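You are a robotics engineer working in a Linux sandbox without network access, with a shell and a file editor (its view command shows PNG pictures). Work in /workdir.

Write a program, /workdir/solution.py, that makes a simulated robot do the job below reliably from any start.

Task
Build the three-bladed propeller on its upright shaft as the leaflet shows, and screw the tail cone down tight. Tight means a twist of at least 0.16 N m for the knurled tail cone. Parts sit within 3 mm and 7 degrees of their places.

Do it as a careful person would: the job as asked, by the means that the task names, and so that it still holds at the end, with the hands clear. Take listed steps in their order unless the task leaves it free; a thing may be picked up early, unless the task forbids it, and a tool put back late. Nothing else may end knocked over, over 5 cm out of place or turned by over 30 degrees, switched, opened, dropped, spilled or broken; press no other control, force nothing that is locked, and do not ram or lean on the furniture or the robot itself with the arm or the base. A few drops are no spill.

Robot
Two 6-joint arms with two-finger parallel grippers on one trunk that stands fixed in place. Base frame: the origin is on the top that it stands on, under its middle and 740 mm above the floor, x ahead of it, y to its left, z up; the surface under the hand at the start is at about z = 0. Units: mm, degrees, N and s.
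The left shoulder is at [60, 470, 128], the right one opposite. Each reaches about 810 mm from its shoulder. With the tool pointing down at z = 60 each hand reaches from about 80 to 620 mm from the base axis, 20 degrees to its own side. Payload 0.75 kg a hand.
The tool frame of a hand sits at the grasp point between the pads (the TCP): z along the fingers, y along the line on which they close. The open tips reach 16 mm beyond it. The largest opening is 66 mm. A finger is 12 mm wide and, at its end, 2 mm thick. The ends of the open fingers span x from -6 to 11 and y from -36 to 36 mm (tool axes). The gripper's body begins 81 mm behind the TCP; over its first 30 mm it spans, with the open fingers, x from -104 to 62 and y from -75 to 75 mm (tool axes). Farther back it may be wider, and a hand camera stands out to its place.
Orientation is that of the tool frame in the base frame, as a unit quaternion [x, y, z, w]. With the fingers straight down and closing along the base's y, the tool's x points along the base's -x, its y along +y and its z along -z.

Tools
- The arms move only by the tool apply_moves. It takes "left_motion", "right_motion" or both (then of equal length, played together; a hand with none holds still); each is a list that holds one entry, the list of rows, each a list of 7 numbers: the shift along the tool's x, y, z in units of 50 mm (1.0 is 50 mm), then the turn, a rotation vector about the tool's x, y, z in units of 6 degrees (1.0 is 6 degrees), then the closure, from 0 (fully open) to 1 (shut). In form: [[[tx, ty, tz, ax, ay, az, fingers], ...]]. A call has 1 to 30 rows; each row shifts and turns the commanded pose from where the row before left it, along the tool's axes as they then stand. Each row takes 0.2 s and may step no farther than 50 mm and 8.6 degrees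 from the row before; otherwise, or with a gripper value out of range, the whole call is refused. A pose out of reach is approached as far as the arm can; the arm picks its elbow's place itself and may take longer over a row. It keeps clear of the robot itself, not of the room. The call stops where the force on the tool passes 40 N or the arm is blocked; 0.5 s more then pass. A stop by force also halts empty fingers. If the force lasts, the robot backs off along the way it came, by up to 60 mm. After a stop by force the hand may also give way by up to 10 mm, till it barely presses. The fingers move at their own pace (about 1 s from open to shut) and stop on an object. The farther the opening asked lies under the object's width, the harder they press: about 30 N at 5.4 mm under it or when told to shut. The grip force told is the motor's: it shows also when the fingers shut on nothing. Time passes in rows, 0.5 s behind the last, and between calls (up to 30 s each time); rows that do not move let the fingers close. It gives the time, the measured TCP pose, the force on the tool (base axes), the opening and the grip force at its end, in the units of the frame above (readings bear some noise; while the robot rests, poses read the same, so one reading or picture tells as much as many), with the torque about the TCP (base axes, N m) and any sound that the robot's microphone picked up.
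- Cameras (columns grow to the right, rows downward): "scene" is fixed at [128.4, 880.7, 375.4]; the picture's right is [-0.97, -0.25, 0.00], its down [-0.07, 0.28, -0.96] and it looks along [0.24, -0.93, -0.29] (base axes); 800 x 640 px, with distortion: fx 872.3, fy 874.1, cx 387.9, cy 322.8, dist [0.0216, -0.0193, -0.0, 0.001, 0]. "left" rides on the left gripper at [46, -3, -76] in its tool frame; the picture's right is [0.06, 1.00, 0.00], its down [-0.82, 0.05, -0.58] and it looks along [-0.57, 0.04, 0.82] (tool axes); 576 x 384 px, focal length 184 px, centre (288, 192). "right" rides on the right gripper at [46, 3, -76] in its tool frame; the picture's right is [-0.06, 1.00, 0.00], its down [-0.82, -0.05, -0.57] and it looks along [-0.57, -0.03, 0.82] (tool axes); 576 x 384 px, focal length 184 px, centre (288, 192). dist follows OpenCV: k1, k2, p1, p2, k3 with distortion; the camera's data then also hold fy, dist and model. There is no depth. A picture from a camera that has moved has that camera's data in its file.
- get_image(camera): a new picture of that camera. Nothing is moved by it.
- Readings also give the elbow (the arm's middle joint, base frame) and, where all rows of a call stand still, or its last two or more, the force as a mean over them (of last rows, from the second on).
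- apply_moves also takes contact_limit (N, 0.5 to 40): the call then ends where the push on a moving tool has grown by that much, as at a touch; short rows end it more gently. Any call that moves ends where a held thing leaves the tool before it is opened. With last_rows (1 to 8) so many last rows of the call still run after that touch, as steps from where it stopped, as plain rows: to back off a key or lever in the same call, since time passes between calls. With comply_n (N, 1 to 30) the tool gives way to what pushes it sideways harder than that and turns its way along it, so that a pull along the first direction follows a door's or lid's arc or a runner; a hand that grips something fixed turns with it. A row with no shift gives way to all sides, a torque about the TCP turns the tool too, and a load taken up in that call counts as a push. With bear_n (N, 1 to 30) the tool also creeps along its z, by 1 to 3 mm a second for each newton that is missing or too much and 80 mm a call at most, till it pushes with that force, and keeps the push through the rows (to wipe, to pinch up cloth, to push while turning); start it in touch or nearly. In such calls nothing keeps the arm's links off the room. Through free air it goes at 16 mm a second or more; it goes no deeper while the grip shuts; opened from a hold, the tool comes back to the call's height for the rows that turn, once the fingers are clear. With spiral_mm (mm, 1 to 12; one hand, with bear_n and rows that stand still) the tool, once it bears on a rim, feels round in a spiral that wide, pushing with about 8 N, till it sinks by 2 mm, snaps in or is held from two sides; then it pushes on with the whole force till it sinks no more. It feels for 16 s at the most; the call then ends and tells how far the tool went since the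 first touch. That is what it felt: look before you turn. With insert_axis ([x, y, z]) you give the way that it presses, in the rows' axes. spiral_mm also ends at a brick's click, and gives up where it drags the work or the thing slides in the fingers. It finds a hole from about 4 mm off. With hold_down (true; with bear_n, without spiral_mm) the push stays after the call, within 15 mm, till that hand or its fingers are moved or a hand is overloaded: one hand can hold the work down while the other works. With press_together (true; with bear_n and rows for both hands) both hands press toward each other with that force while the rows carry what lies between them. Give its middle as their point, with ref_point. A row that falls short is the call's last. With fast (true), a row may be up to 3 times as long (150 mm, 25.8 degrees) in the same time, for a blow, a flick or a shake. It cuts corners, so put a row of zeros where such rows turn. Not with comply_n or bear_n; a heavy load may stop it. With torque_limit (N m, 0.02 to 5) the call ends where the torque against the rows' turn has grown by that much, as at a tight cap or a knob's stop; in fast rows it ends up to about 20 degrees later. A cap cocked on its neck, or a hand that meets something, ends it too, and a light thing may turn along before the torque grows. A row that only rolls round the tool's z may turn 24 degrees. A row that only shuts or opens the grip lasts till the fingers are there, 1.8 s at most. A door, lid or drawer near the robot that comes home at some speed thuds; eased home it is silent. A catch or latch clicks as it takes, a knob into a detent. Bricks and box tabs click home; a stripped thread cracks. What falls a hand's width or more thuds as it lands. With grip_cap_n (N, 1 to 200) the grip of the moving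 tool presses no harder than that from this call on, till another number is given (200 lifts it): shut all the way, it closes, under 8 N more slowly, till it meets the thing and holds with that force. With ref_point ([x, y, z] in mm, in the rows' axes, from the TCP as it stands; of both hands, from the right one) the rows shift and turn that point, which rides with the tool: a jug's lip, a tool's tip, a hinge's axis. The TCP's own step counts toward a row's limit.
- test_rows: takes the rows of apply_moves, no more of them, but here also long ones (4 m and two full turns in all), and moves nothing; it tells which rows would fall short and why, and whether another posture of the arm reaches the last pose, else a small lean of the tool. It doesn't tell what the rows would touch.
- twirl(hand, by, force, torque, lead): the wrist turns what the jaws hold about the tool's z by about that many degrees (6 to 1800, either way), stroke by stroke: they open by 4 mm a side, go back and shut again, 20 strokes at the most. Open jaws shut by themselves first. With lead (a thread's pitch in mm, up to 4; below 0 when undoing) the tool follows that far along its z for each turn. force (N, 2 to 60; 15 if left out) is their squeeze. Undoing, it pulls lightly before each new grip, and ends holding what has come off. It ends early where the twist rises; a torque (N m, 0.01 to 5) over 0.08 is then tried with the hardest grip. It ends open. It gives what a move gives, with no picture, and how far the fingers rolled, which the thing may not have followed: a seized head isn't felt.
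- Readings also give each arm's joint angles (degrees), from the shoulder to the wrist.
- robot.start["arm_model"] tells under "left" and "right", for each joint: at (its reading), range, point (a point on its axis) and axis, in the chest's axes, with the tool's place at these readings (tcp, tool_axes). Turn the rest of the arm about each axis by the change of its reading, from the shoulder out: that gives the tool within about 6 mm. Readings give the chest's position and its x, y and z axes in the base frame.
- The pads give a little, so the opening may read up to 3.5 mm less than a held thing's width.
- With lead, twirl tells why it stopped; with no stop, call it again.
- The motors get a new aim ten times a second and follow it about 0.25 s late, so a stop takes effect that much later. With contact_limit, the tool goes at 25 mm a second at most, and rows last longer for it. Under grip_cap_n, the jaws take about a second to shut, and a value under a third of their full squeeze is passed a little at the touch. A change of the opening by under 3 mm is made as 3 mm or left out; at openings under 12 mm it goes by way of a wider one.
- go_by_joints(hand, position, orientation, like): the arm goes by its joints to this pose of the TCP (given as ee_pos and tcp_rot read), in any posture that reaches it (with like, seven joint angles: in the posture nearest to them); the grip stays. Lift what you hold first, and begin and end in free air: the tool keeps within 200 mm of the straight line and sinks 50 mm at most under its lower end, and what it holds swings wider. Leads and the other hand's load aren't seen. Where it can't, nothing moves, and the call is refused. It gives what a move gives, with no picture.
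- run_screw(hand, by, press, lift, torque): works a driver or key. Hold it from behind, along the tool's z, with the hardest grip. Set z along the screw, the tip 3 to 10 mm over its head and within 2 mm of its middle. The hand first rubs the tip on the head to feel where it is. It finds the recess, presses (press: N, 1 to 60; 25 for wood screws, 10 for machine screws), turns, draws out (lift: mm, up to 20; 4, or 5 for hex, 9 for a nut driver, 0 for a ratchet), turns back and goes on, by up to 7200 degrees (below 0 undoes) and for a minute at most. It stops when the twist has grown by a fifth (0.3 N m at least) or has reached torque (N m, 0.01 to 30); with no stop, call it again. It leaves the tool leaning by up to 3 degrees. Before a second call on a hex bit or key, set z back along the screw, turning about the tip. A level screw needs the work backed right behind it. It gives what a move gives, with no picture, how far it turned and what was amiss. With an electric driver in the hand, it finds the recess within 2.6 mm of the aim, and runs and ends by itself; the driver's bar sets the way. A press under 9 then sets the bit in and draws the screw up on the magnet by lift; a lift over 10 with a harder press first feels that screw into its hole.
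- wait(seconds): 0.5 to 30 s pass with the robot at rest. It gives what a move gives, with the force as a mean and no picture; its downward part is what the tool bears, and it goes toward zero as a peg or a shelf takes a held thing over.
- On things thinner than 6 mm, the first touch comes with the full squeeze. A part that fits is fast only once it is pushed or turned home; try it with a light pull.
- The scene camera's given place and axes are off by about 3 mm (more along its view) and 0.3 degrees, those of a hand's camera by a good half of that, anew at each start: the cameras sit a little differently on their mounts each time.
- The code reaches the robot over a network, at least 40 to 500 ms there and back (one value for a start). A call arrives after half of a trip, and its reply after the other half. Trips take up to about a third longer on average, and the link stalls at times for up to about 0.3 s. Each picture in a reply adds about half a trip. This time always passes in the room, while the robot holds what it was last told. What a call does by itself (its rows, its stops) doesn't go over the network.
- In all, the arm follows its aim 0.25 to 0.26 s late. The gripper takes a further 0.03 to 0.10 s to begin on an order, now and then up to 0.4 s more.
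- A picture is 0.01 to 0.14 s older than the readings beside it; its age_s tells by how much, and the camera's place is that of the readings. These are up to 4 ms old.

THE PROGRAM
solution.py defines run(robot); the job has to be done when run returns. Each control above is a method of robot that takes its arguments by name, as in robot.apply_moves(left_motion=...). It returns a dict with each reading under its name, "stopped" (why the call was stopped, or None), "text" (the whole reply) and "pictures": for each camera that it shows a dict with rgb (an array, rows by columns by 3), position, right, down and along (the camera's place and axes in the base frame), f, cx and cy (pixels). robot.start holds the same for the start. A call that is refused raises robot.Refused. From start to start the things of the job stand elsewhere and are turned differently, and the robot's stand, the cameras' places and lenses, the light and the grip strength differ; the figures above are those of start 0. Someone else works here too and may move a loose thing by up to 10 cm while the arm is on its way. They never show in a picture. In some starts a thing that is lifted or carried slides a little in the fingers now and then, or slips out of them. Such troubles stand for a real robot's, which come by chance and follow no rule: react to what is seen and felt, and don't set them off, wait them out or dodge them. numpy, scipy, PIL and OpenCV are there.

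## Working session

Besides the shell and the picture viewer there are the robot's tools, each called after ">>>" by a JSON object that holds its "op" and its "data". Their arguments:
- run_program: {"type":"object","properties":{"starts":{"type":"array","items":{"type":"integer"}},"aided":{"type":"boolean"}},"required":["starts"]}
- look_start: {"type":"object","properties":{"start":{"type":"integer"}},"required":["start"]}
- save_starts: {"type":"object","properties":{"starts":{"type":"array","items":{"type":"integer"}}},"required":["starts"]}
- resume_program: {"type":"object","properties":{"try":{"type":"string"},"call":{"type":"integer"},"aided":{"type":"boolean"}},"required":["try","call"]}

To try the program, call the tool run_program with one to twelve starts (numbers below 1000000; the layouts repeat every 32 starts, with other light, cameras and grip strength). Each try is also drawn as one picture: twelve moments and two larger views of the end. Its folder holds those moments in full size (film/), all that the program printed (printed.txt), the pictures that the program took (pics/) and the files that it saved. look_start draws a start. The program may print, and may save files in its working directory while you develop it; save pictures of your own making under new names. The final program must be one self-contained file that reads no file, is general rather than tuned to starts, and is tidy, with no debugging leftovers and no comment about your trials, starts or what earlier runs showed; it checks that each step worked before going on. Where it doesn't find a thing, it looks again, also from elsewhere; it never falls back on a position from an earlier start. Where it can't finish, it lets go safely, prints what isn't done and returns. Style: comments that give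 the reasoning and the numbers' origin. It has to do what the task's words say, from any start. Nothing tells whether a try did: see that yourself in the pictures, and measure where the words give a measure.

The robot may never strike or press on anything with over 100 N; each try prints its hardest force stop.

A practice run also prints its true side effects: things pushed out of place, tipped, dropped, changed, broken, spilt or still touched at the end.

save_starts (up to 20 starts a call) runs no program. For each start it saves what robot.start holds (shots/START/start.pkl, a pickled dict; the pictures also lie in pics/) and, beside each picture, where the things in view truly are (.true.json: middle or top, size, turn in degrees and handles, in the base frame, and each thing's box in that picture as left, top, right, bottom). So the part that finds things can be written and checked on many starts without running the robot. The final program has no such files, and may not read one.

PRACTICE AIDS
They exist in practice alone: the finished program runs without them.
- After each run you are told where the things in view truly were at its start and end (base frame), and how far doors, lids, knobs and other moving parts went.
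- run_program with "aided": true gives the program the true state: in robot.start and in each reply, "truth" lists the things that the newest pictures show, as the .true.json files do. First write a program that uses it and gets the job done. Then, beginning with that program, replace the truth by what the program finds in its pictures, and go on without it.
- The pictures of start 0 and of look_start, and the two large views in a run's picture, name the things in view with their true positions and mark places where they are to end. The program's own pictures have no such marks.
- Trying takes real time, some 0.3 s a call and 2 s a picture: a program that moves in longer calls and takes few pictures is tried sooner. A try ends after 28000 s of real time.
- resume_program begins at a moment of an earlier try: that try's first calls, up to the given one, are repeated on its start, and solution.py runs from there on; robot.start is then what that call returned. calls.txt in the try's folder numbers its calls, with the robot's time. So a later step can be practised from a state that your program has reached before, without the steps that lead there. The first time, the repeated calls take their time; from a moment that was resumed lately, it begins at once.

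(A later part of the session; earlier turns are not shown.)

View /workdir/pics/v.png

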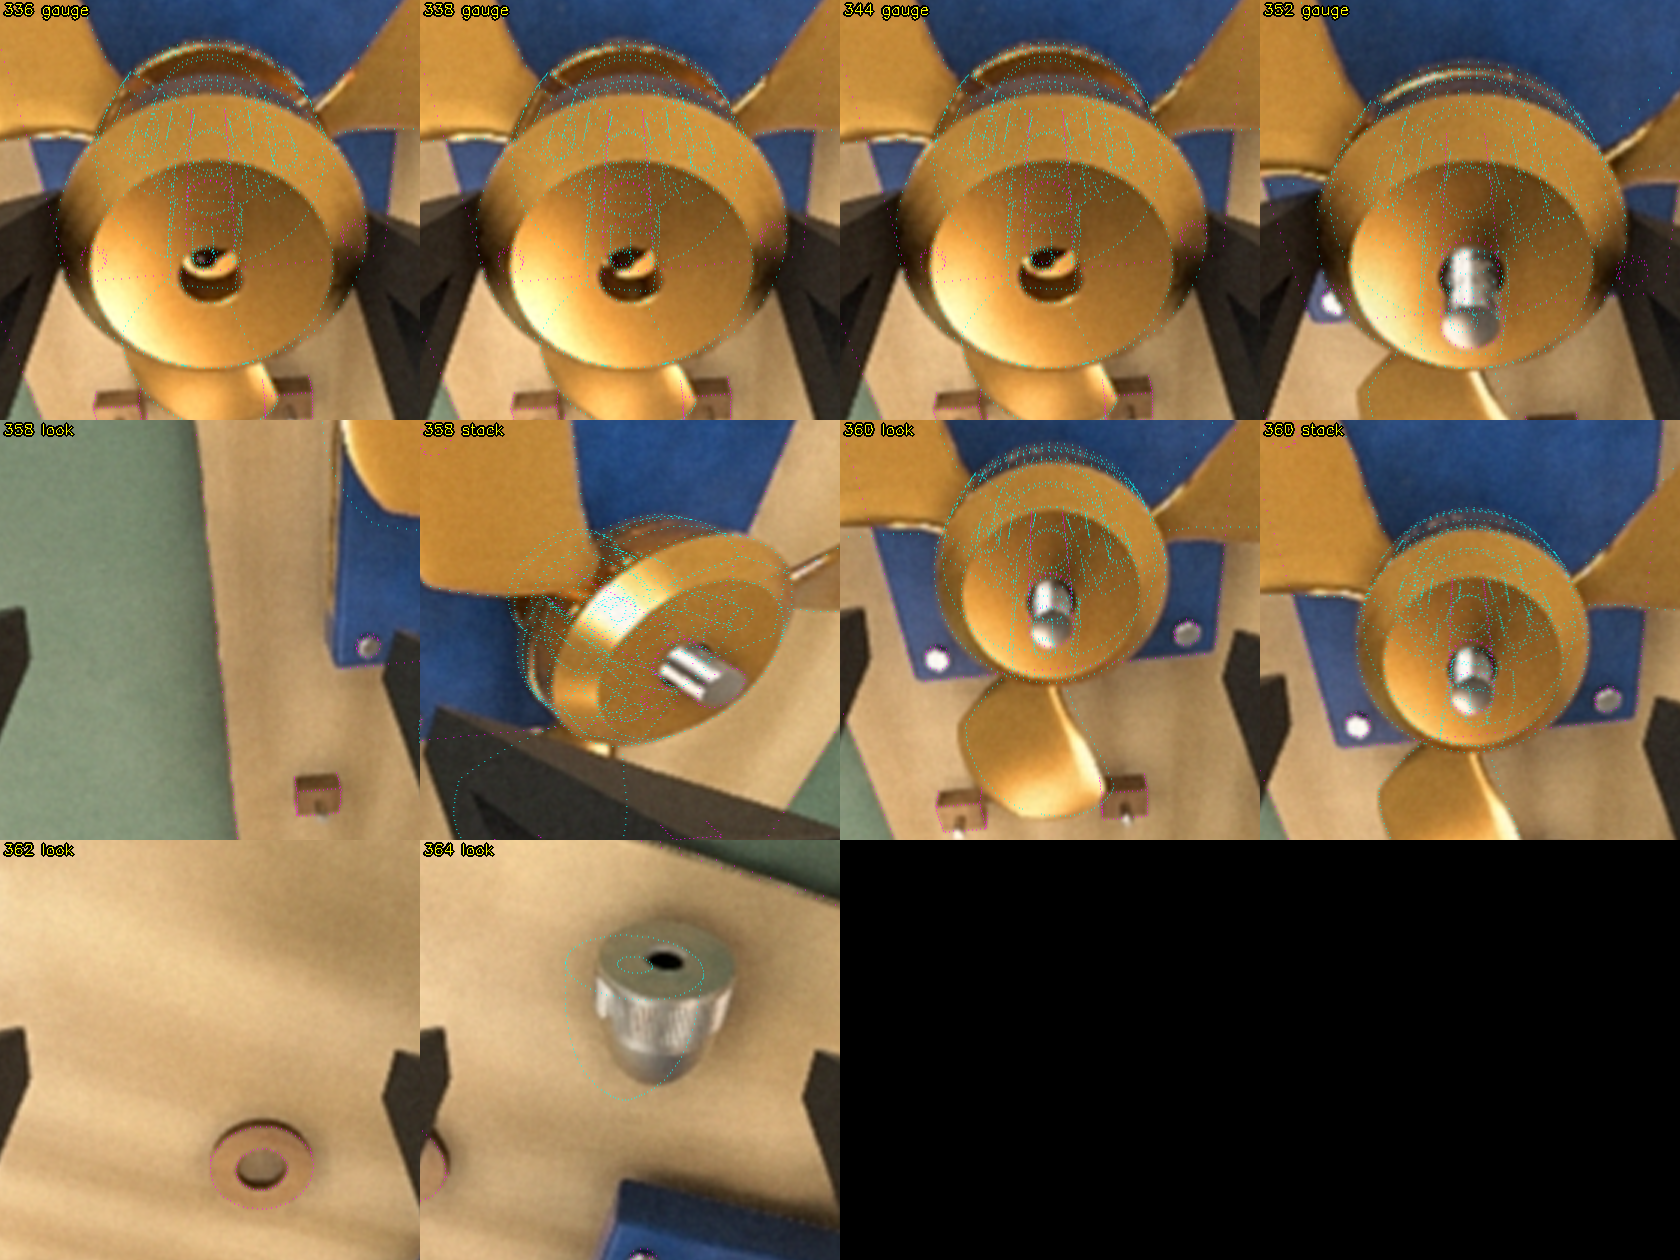

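```bash
cd /workdir && wc -l src/*.py dev/*.py && cat build.sh
```

```text
   272 src/a_geom.py
   260 src/b_vision.py
   295 src/c_arm.py
   154 src/d_bench.py
   156 src/d_plan.py
   154 src/e_job.py
   215 src/f_work.py
    53 dev/collect.py
    27 dev/dbg.py
    11 dev/exp.py
    63 dev/harness.py
    19 dev/jt.py
    68 dev/kin.py
    42 dev/parts.py
  1506 dev/prog.py
    37 dev/rec.py
     8 dev/sheet.py
    41 dev/shp.py
    18 dev/t1.py
    16 dev/t10.py
    26 dev/t11.py
    21 dev/t12.py
    19 dev/t13.py
    15 dev/t14.py
    22 dev/t15.py
    26 dev/t16.py
    16 dev/t2.py
    10 dev/t3.py
    23 dev/t4.py
    36 dev/t5.py
    38 dev/t6.py
    30 dev/t7.py
     6 dev/t8.py
    10 dev/t9.py
    19 dev/t_plan.py
    34 dev/t_survey.py
   137 dev/vis.py
     7 dev/vs.py
  3910 total
#!/bin/bash
# build.sh dev|final
cd /workdir; cat src/*.py > dev/prog.py
if [ "$1" = final ]; then cp dev/prog.py solution.py; else cat > solution.py <<'F'
import sys
sys.path.insert(0,'/workdir/dev')
from harness import run
F
fi
```

```bash
cd /workdir && cat src/a_geom.py src/b_vision.py
```

```text
"""Builds the three-bladed propeller on its shaft and screws the tail cone down.

The leaflet's order is: bearing (flange down), washer, dowelled hub half, three vanes,
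toothed hub half (teeth between the roots), tail cone.

The arms read their pose some degrees wrong and stick in their joints, while the bores
leave only tenths of a millimetre. So everything is measured in the hand cameras by
fitting the outlines of known shapes: the board and block tell where the hand truly is,
and a part's outline tells how it lies, how it sits in the fingers and whether it is home.

Poses are 4 x 4 matrices; lengths are in mm and angles in degrees unless noted.
"""
import cv2
import numpy as np
from scipy.spatial import ConvexHull, KDTree
from scipy.spatial.transform import Rotation

DEG = np.pi / 180


class Trouble(Exception):
    """A step cannot be done as things stand."""


# ---------------------------------------------------------------------------- geometry

def turn(axis, angle):
    """Turn about x, y or z (0, 1, 2); an array of angles gives a stack of poses."""
    angle = np.asarray(angle, float) * DEG
    T = np.tile(np.eye(4), angle.shape + (1, 1))
    i, j = (axis + 1) % 3, (axis + 2) % 3
    T[..., i, i] = T[..., j, j] = np.cos(angle)
    T[..., j, i] = np.sin(angle)
    T[..., i, j] = -np.sin(angle)
    return T


def shift(x=0., y=0., z=0.):
    T = np.eye(4)
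    T[:3, 3] = x, y, z
    return T


def frame(R, p):
    T = shift(*p)
    T[:3, :3] = R
    return T


def invert(T):
    return frame(T[:3, :3].T, -T[:3, :3].T @ T[:3, 3])


def carry(T, points):
    """The points as the pose T (or each of a stack of poses) places them."""
    points = np.asarray(points, float)
    if T.ndim == 2:
        return points @ T[:3, :3].T + T[:3, 3]
    return points @ T[..., :3, :3].swapaxes(-1, -2) + T[..., None, :3, 3]


def rotvec(R):
    return Rotation.from_matrix(R).as_rotvec() / DEG


def nudge(T, step, about=None):
    """T after a step: a shift and a rotation vector, in base axes, about a point (its own
    origin if none is given). A stack of poses takes a stack of steps."""
    about = T[..., :3, 3] if about is None else about
    R = Rotation.from_rotvec(step[..., 3:].reshape(-1, 3) * DEG).as_matrix()
    R = R.reshape(step.shape[:-1] + (3, 3))
    moved = T.copy()
    moved[..., :3, 3] -= about
    moved[..., :3, :] = R @ moved[..., :3, :]
    moved[..., :3, 3] += about + step[..., :3]
    return moved


def gap(A, B, point=(0, 0, 0)):
    """The step that takes pose A to pose B, at a point given in their own axes."""
    return np.r_[carry(B, point) - carry(A, point), rotvec(B[:3, :3] @ A[:3, :3].T)]


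def length(v):
    return np.linalg.norm(v, axis=-1)


def angle_between(a, b):
    return np.arccos(np.clip((a * b).sum(-1) / length(a) / length(b), -1, 1)) / DEG


def ramp(x, a, b):
    return np.clip((x - a) / (b - a), 0, 1)


def spread(*sigmas):
    return np.diag(np.square(np.array(sigmas, float)))


def box(xs, ys, zs):
    return np.array([[x, y, z] for x in xs for y in ys for z in zs], float)


def lathe(profile, n=36, at=(0, 0)):
    """Points of a turned shape, from its (radius, height) pairs."""
    a = np.arange(n) * 2 * np.pi / n
    return np.vstack([np.c_[at[0] + r * np.cos(a), at[1] + r * np.sin(a), np.full(n, z)]
                      for r, z in profile])


def planes_of(points):
    return np.unique(ConvexHull(points).equations.round(5), axis=0)


# ------------------------------------------------------------------------------ shapes

class Shape:
    """A union of convex solids, with samples along the edges that can show in a picture.

    holes are rims (centre, radius, side). sheets are solids that hide and collide but
    whose own edges are no true ones; curves gives their outline. keep picks the edge
    samples that are worth matching.
    """

    def __init__(self, solids, holes=(), sheets=(), curves=(), step=1.5, keep=None):
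        self.solids = [*solids, *sheets]
        self.planes = [planes_of(s) for s in self.solids]
        self.corners = np.vstack(self.solids)
        self.hull = self.corners[ConvexHull(self.corners).vertices]
        self.middle = (self.hull.min(0) + self.hull.max(0)) / 2
        rows = [row for s in solids for row in self._edge_samples(s, step)]
        for centre, radius, side in holes:
            for a in np.linspace(0, 2 * np.pi, max(12, round(9 * radius / step)), False):
                c, s = np.cos(a), np.sin(a)
                rows.append([*np.add(centre, (radius * c, radius * s, 0)), -s, c, 0,
                             0, 0, side, 0, 0, side, 1, 1])
        for curve in curves:
            for p, t in zip(curve, np.gradient(curve, axis=0)):
                rows.append([*p, *t / length(t), 0, 0, 1, 0, 0, -1, 1, length(t) / step])
        rows = np.array(rows, float)
        if keep:
            rows = rows[keep(rows[:, :3])]
        self.point, self.tangent, self.face_a, self.face_b = np.split(rows[:, :12], 4, 1)
        self.sharp, self.weight = rows[:, 12] > 0, rows[:, 13]

    @staticmethod
    def _edge_samples(points, step):
        hull = ConvexHull(points)
        normals = hull.equations[:, :3]
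        for i, (corners, neighbours) in enumerate(zip(hull.simplices, hull.neighbors)):
            for k, j in enumerate(neighbours):
                fold = normals[i] @ normals[j]
                if j < i or fold > .99999:
                    continue
                a, b = points[np.delete(corners, k)]
                span = length(b - a)
                n = max(1, round(span / step))
                for t in (np.arange(n) + .5) / n:
                    # A fold under 25 degrees is a facet of a round face, not an edge.
                    yield [*(a + t * (b - a)), *(b - a) / span, *normals[i], *normals[j],
                           fold < np.cos(25 * DEG), span / n / step]

    def hides(self, points, eye):
        """Which points the shape hides from the eye (both in the shape's axes)."""
        rays = eye - points
        hidden = np.zeros(len(points), bool)
        for planes in self.planes:
            slope = rays @ planes[:, :3].T
            depth = points @ planes[:, :3].T + planes[:, 3] + .15  # a face hides not itself
            t = -depth / np.where(abs(slope) < 1e-9, 1e-9, slope)
            enter = np.where(slope < 0, t, -1e9).max(1)
            leave = np.where(slope >= 0, t, 1e9).min(1)
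            hidden |= (enter < leave) & (leave > 0) & (enter < 1)
        return hidden

    def edges(self, eye, outline_only):
        rays = eye - self.point
        a, b = (self.face_a * rays).sum(1) > 0, (self.face_b * rays).sum(1) > 0
        shown = np.flatnonzero((a != b) | (self.sharp & a & b & (not outline_only)))
        return shown[~self.hides(self.point[shown], eye)]

    def skin(self, step=2.5):
        """Points all over the surface, about step apart, for collision tests."""
        points = []
        for solid in self.solids:
            for a, b, c in solid[ConvexHull(solid).simplices]:
                n = int(max(length(a - b), length(b - c), length(c - a)) / step * 1.5) + 1
                i, j = np.triu_indices(n + 1)
                points.append(a + np.outer(i / n, b - a) + np.outer(1 - j / n, c - a))
        points = np.vstack(points)
        return points[np.unique((points / step).round(), axis=0, return_index=True)[1]]


def sectors(radius, half_width, bottom, top):
    """What three channels along 0, 120 and 240 degrees leave standing of a disc."""
    edge = np.arcsin(half_width / radius)
    a = np.linspace(edge, 120 * DEG - edge, 10)
    plan = [*zip(radius * np.cos(a), radius * np.sin(a)), (half_width / 3 ** .5, half_width)]
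    points = [(x, y, z) for x, y in plan for z in (bottom, top)]
    return [carry(turn(2, spin), points) for spin in (0, 120, 240)]


def vane_shape():
    """Origin in the middle of the root's hole, blade along x; the same upside down."""
    edge = np.array([(8.4, 4, 4), (12, 6.5, 5.7), (18, 9.7, 8), (26, 15, 10.3),
                     (34, 19.6, 11.4), (42, 23.3, 11.7), (48, 22.7, 10.2), (54, 20.8, 8.5),
                     (60, 17.2, 6.5), (65, 12.1, 3.9), (68, 5, 1.5), (68.5, 0, 0)])
    other = edge * (1, -1, -1)
    sheets = [np.vstack([edge[i:i + 2], other[i:i + 2],
                         box(edge[i:i + 2, 0], (0,), (-1, 1) if i > 1 else (-4, 4))])
              for i in range(len(edge) - 1)]
    t = np.arange(1, len(edge) - 1, .25) + .125
    curve = np.array([np.interp(t, np.arange(len(edge)), c) for c in edge.T]).T
    return Shape([box((-7.6, 8.4), (-8, 8), (-6.8, 6.8))], sheets=sheets,
                 holes=[((0, 0, 6.8), 2.7, 1), ((0, 0, -6.8), 2.7, -1)],
                 curves=[curve, curve * (1, -1, -1)], step=1.2)


# All sizes were measured in close-up pictures and are good to about 0.2 mm. A turned
# part has its origin in the middle of the face that goes down.
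DOWEL_CIRCLE = 17
SHAPES = {
    'bearing': Shape([lathe([(16, 0), (16, 5)]), lathe([(10.9, 5), (10.9, 28)])],
                     holes=[((0, 0, 28), 4.9, 1), ((0, 0, 0), 5, -1)]),
    'washer': Shape([lathe([(16, 0), (16, 4)])],
                    holes=[((0, 0, 4), 5.8, 1), ((0, 0, 0), 5.8, -1)]),
    'dowelled half': Shape(
        [lathe([(21, 0), (26, 4.4), (26, 8)], 48), lathe([(8, 8), (8, 22)], 24),
         *sectors(26, 8.5, 8, 11),
         *(carry(turn(2, spin), lathe([(2.5, 8), (2.5, 19.4)], 16, (DOWEL_CIRCLE, 0)))
           for spin in (0, 120, 240))],
        holes=[((0, 0, 22), 4.9, 1), ((0, 0, 0), 4.9, -1)]),
    'vane': vane_shape(),
    'toothed half': Shape(
        [lathe([(26, 10), (26, 12.2), (19.1, 20)], 48), *sectors(25.4, 8.3, 0, 10)],
        holes=[((0, 0, 20), 4.85, 1), ((0, 0, 10), 4.85, -1)]),
    'cone': Shape([lathe([(16, 0), (16, 12), (15.4, 17), (14.3, 22), (12.2, 27), (8.8, 32),
                          (5, 36), (.3, 38)])], holes=[((0, 0, 0), 4.1, -1)]),
}
SKINS = {kind: shape.skin() for kind, shape in SHAPES.items()}
COLOURS = {kind: 'brass' for kind in SHAPES} | {'washer': 'red', 'cone': 'steel'}

# The board with what is fixed on it; its origin is on the table, under the shaft.
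BOARD_X, BOARD_Y, BOARD_TOP = (-100, 150), (-270, 270), 12
BLOCK_HALF, BLOCK_TOP, SHAFT_TOP = 55.65, 38, 115
PEGS = [(23 + 80 * i, -142) for i in (-1, 0, 1)]
RING, WASHER_POST = (40, 130), (-50, 205)
BOARD = Shape([box(BOARD_X, BOARD_Y, (0, BOARD_TOP))], step=5)
BOARD_RIM = Shape(BOARD.solids, step=5, keep=lambda p: p[:, 2] > BOARD_TOP - .1)
# Only the top of the block shows blue; its edges are rounded by 2.2 mm.
BLOCK = Shape([np.vstack([
    box((-BLOCK_HALF + dx, BLOCK_HALF - dx), (-BLOCK_HALF + dy, BLOCK_HALF - dy), (z,))
    for inset, z in ((0, BOARD_TOP), (0, 35.8), (.17, 36.65), (.65, 37.35), (1.35, 37.83),
                     (2.2, BLOCK_TOP))
    for dx, dy in ((inset, 2.2), (2.2, inset))])], step=3,
    keep=lambda p: (p[:, 2] > 35.7) & (abs(p[:, :2]).min(1) < 52))
STEELWORK = Shape([lathe([(4.8, BLOCK_TOP), (4.8, 99)], 24),
                   lathe([(4.5, 99), (4.5, SHAFT_TOP)], 24),
                   *(lathe([(4.2, BLOCK_TOP), (4.2, 42.3)], 12, (x, y))
                     for x in (-44, 44) for y in (-44, 44))],
                  step=2, keep=lambda p: p[:, 2] > BLOCK_TOP + .1)
STANDS = Shape([*(box((x - 10.85, x + 10.85), (y - 8.9, y + 8.9), (BOARD_TOP, 24))
                  for x, y in PEGS), lathe([(17.9, BOARD_TOP), (17.9, 18.3)], 32, RING)],
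               holes=[((*RING, 18.3), 8.9, 1)], step=2,
               sheets=[*(lathe([(2.5, 24), (2.5, 36)], 8, at) for at in PEGS),
                       lathe([(8, BOARD_TOP), (8, 20)], 12, WASHER_POST),
                       lathe([(4.5, 20), (4.5, 27)], 12, WASHER_POST)],
               keep=lambda p: p[:, 2] > BOARD_TOP + .1)
# The leaflet is a card 297 mm high that leans back; its top edge stands 265 mm high.
LEAFLET_TOP, LEAFLET_RUN = 265, 134


# ------------------------------------------------------------------------------ vision

def camera_pose(picture):
    axes = np.array([picture['right'], picture['down'], picture['along']], float).T
    return frame(Rotation.from_matrix(axes).as_matrix(), picture['position'])


def sample(image, at):
    """The image at an (n, 2) or (n, m, 2) array of pixel positions; 0 outside it."""
    at = np.asarray(at, np.float32)
    values = cv2.remap(image, at.reshape(len(at), -1, 2), None, cv2.INTER_LINEAR)
    return values.reshape(at.shape[:-1] + image.shape[2:])


class View:
    """A hand camera's picture with its pose, its edges and its colour classes."""

    def __init__(self, picture, pose, gain):
        self.pose = pose
        self.focal = picture['f']
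        self.centre = np.array([picture['cx'], picture['cy']]) - .5
        self.raw = picture['rgb'][:330]  # lower rows show only the gripper
        image = cv2.GaussianBlur(self.raw * np.float32(gain), (0, 0), .7)
        red, green, blue = cv2.split(image)
        self.light = image.mean(2)
        self.level = cv2.GaussianBlur(self.light, (0, 0), 3) + 30
        # Brass on wood differs more in colour than in brightness.
        channels = cv2.merge([.6 * self.light, red - blue, 1.5 * (red - green)])
        self.dx = cv2.Sobel(channels, -1, 1, 0) / 8
        self.dy = cv2.Sobel(channels, -1, 0, 1) / 8
        self.redness = np.log((red + 8) / (green + 8))
        self.blueness = np.log((blue + 8) / (green + 8))
        self.free = np.pad(np.ones(np.subtract(self.light.shape, 6), np.uint8), 3)
        self._classes = {}

    def colour(self, name):
        """How surely each pixel has this colour, from 0 to 1.

        With the wood balanced to (redness, blueness) = (0.17, -0.3), brass is near
        (0.33, -0.73), the table (-0.16, -0.13), and steel and paper (0.04, -0.06).
        """
        if name not in self._classes:
            r, b, light, get = self.redness, self.blueness, self.light, self.colour
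            self._classes[name] = np.float32({
                'blue': lambda: ramp(b - r, .3, .6),
                'green': lambda: ramp(r, 0, -.08) * ramp(b, .12, .03) * ramp(light, 25, 45),
                'wood': lambda: ramp(r, .02, .1),
                'black': lambda: ramp(light, 105, 75) * ramp(abs(b - r), .6, .4),
                'brass': lambda: ramp(b, -.38, -.5) * ramp(b + r, -.12, -.25),
                'red': lambda: ramp(r, .4, .6) * ramp(b + r, .1, .3),
                'steel': lambda: (ramp(b, -.2, -.12) * ramp(r, -.07, -.02) * ramp(r, .2, .12)
                                  * ramp(b - r, .15, .05) * ramp(light, 60, 85)),
                'glare': lambda: ramp(self.raw[..., 1].astype(float), 225, 245),
                'not blue': lambda: 1 - get('blue'),
                'not black': lambda: 1 - get('black'),
            }[name]())
        return self._classes[name]

    def evidence(self, kind):
        """Per pixel, from -1 (not a part of this kind) to 1; glare and holes say nothing."""
        own = self.colour(COLOURS[kind])
        against = (1 - self.colour('glare')) * ramp(self.light, 25, 50)
        if COLOURS[kind] == 'steel':  # its flanks mirror the wood
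            against = against * (1 - .6 * self.colour('wood') * (1 - self.colour('brass')))
        elif COLOURS[kind] == 'brass':  # sheen and dowels look grey
            against = against * (1 - self.colour('steel'))
        return np.float32((own - (1 - own) * against) * self.free)

    @property
    def eye(self):
        return self.pose[:3, 3]

    def depth(self, points):
        return (points - self.eye) @ self.pose[:3, 2]

    def project(self, points):
        local = (points - self.eye) @ self.pose[:3, :3]
        return self.centre + self.focal * local[..., :2] / np.maximum(local[..., 2:], 1)

    def on_level(self, pixels, z):
        """Where the pixels' rays meet the level z."""
        flat = (np.asarray(pixels, float) - self.centre) / self.focal
        rays = flat @ self.pose[:3, :2].T + self.pose[:3, 2]
        return self.eye + rays * (z - self.eye[2]) / np.minimum(rays[..., 2:], -1e-3)

    def shows(self, points):
        return (sample(self.free, self.project(points)) > 0) & (self.depth(points) > 15)

    def silhouette(self, solids, pose, corner=(0, 0), size=None):
        mask = np.zeros(size or self.free.shape, np.uint8)
        for solid in solids:
            points = carry(pose, solid)
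            if self.depth(points).min() > 1:
                pixels = np.int32((self.project(points) - corner) * 8)
                cv2.fillConvexPoly(mask, cv2.convexHull(pixels), 1, shift=3)
        return mask

    def cover(self, solids, pose, margin=2):
        """Leaves the pixels behind these solids out of all further matching."""
        kernel = np.ones((2 * margin + 1,) * 2, np.uint8)
        self.free = self.free & (1 - cv2.dilate(self.silhouette(solids, pose), kernel))


class Target:
    """A shape that is expected in a view. sides names the colours inside and outside
    its outline, where only the outline is to be matched; blockers may hide it."""

    def __init__(self, view, shape, pose, sides=None, blockers=()):
        self.view, self.shape, self.pose, self.sides = view, shape, pose, sides
        self.blockers = blockers

    def probe(self, pose, reach):
        """Looks across each edge sample, reach pixels to either side, for picture edges."""
        view, shape = self.view, self.shape
        index = shape.edges(carry(invert(pose), view.eye), self.sides is not None)
        points = carry(pose, shape.point[index])
        shown = view.shows(points) if len(index) else np.zeros(0, bool)
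        for other, other_pose in self.blockers:
            back = invert(other_pose)
            shown[shown] = ~other.hides(carry(back, points[shown]), carry(back, view.eye))
        if not shown.any():
            return None
        index, points = index[shown], points[shown]
        local, pixels = carry(invert(view.pose), points), view.project(points)
        along = view.project(points + .1 * shape.tangent[index] @ pose[:3, :3].T) - pixels
        span = length(along) + 1e-9
        along /= span[:, None]
        across = along[:, ::-1] * (-1, 1)
        # pull: pixels across the edge for each mm that the sample moves.
        pull = np.c_[across, -(across * local[:, :2]).sum(1) / local[:, 2]]
        pull = pull * view.focal / local[:, 2:] @ view.pose[:3, :3].T
        outward = (shape.face_a[index] + shape.face_b[index]) @ pose[:3, :3].T
        sign = np.where((pull * outward).sum(1) < 0, -1, 1)[:, None]
        across, along, pull = (across * sign)[:, None], along[:, None], pull * sign
        steps = np.arange(-reach - .5, reach + .6, .5)
        line = pixels[:, None] + steps[:, None] * across
        level = sample(view.level, pixels)[:, None]
        dx, dy = sample(view.dx, line), sample(view.dy, line)
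        slope = length(dx * across[..., :1] + dy * across[..., 1:]) / level
        askew = length(dx * along[..., :1] + dy * along[..., 1:]) / level
        before, peak, after = slope[:, :-2], slope[:, 1:-1], slope[:, 2:]
        top = (peak >= before) & (peak > after)
        bend = np.minimum(before - 2 * peak + after, -1e-9)
        offset = steps[1:-1] + np.where(top, .25 * (before - after) / bend, 0)
        # A step of 2.5 % a pixel is about what grain and shading give by themselves.
        s = np.maximum(peak - 1.5 * askew[:, 1:-1], 0)
        strength = top * s * s / (s * s + .025 ** 2) * (.5 + np.minimum(s, .3) / .3)
        for name, side in zip(self.sides or (), (-2, 2)):
            strength = strength * sample(view.colour(name), line[:, 1:-1] + side * across)
        weight = shape.weight[index] * np.minimum(1, 10 * span * local[:, 2] / view.focal)
        return points, pull, weight, offset, strength


def fit(targets, about, prior, blurs=(4, 2.5, 1.5, 1, .7)):
    """Finds the one step about a point that lays all targets on the pictures' edges.

    Each edge sample is drawn to the picture edges near it, within a blur (pixels) that
    narrows in turn. prior is the step's covariance. Returns the step, the share of the
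    edges that found a match, and the information that the pictures gave.
    """
    step, stiffness = np.zeros(6), np.linalg.inv(prior)
    for blur in blurs:
        probes = [t.probe(nudge(t.pose, step, about), np.ceil(2.2 * blur)) for t in targets]
        if not any(probes):
            return step, 0., np.zeros((6, 6))
        points, pull, weight, offset, strength = map(np.concatenate,
                                                     zip(*filter(None, probes)))
        jacobian = np.c_[pull, np.cross(points - about - step[:3], pull) * DEG]
        change = np.zeros(6)
        for _ in range(4):
            miss = offset - (jacobian @ change)[:, None]
            match = strength * np.exp(-miss * miss / (2 * blur * blur))
            total = match.sum(1)
            found = weight * total / (total + .15)
            weighted = jacobian.T * found / (2 * blur) ** 2
            information = weighted @ jacobian
            force = weighted @ ((match * miss).sum(1) / (total + 1e-9))
            change += np.linalg.solve(information + stiffness,
                                      force - stiffness @ (step + change))
        turned = Rotation.from_rotvec(change[3:] * DEG) * Rotation.from_rotvec(step[3:] * DEG)
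        step = np.r_[step[:3] + change[:3], turned.as_rotvec() / DEG]
    return step, found.sum() / weight.sum(), information


def refine(views, kind, pose, prior, blurs=(4, 2.5, 1.5, 1, .7), blockers=()):
    """A part's pose after fitting it to the views, and the share of its edges matched."""
    shape = SHAPES[kind]
    about = carry(pose, shape.middle)
    targets = [Target(view, shape, pose, blockers=blockers) for view in views]
    step, share, _ = fit(targets, about, prior, blurs)
    return nudge(pose, step, about), share


def overlap(views, kind, pose):
    """How well the part's silhouette agrees with the colours in and just around it."""
    agree = total = 1e-9
    for view in views:
        inside = view.silhouette(SHAPES[kind].solids, pose) & view.free
        if inside.any():
            width = int(np.sqrt(inside.sum()) / 5) + 1
            around = cv2.dilate(inside, np.ones((2 * width + 1,) * 2, np.uint8)) > inside
            evidence = view.evidence(kind)
            agree += evidence[inside > 0].sum() - np.maximum(evidence[around], 0).sum()
            total += inside.sum()
    return agree / total if total > 1 else 0.


def attitudes(kind):
    """Rough ways in which a part may lie, some 15 to 30 degrees apart."""
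    if kind == 'vane':
        return [turn(2, heading) @ turn(1, pitch) @ turn(0, roll)
                for heading in range(0, 360, 15)
                for pitch, roll in ((9, -16), (5, 5), (0, -48), (22, -10), (-15, -25),
                                    (0, 55), (0, 95))]
    tilts = {'washer': (0, 22), 'bearing': (0, 28, 103, 180), 'cone': (0, 90, 107)}
    return [turn(2, heading) @ turn(1, tilt) for tilt in tilts.get(kind, (0, 22, 158, 180))
            for heading in range(0, 360, 20 if 45 < tilt < 135 else 45 if tilt % 180 else 360)]


def recognise(views, kind, spot, settle, reach=22):
    """The best pose, and its score, for a part of this kind within reach of a spot.

    Silhouettes in all attitudes are slid over the first view; settle lets each one down
    on what lies under it. The best few are then fitted to the edges in all views.
    """
    shape, view = SHAPES[kind], views[0]
    scale = view.focal / view.depth(spot)
    half = int(1.5 * scale * length(shape.hull - shape.middle).max()) + 2
    slack = int(reach * scale)
    centre = view.project(spot).round()
    scene = np.pad(view.evidence(kind), 400)
    scene = cv2.getRectSubPix(scene, (2 * (half + slack) + 1,) * 2, tuple(centre + 400))
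    guesses = []
    for attitude in attitudes(kind):
        pose = settle(kind, shift(*spot - carry(attitude, shape.middle)) @ attitude)
        middle = carry(pose, shape.middle)
        pixel = view.project(middle)
        stencil = view.silhouette(shape.solids, pose, pixel - half, (2 * half + 1,) * 2)
        _, score, _, at = cv2.minMaxLoc(
            cv2.matchTemplate(scene, np.float32(stencil), cv2.TM_CCORR))
        pixel = centre + at - slack
        for _ in range(2):
            pose = settle(kind, shift(*view.on_level(pixel, middle[2]) - middle) @ pose)
            middle = carry(pose, shape.middle)
        guesses.append((score, pose))
    guesses.sort(key=lambda guess: -guess[0])
    loose = spread(4, 4, 3, 12, 12, 12)
    fits = [refine(views, kind, pose, loose, (3, 2, 1.3))
            for _, pose in guesses[:24 if kind == 'cone' else 8]]
    results = []
    for pose, _ in sorted(fits, key=lambda f: -f[1])[:3]:
        if 'half' in kind:  # a silhouette doesn't tell where the channels point
            pose = max((refine(views, kind, pose @ turn(2, spin), loose, (2, 1.3))
                        for spin in range(0, 120, 15)), key=lambda f: f[1])[0]
        pose, share = refine(views, kind, pose, loose, (2, 1.3, 1, .7))
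        afloat = abs(pose[2, 3] - settle(kind, pose)[2, 3])
        results.append((share + .5 * overlap(views, kind, pose) - .2 * ramp(afloat, 3, 12), pose))
    return max(results, key=lambda result: result[0])
```

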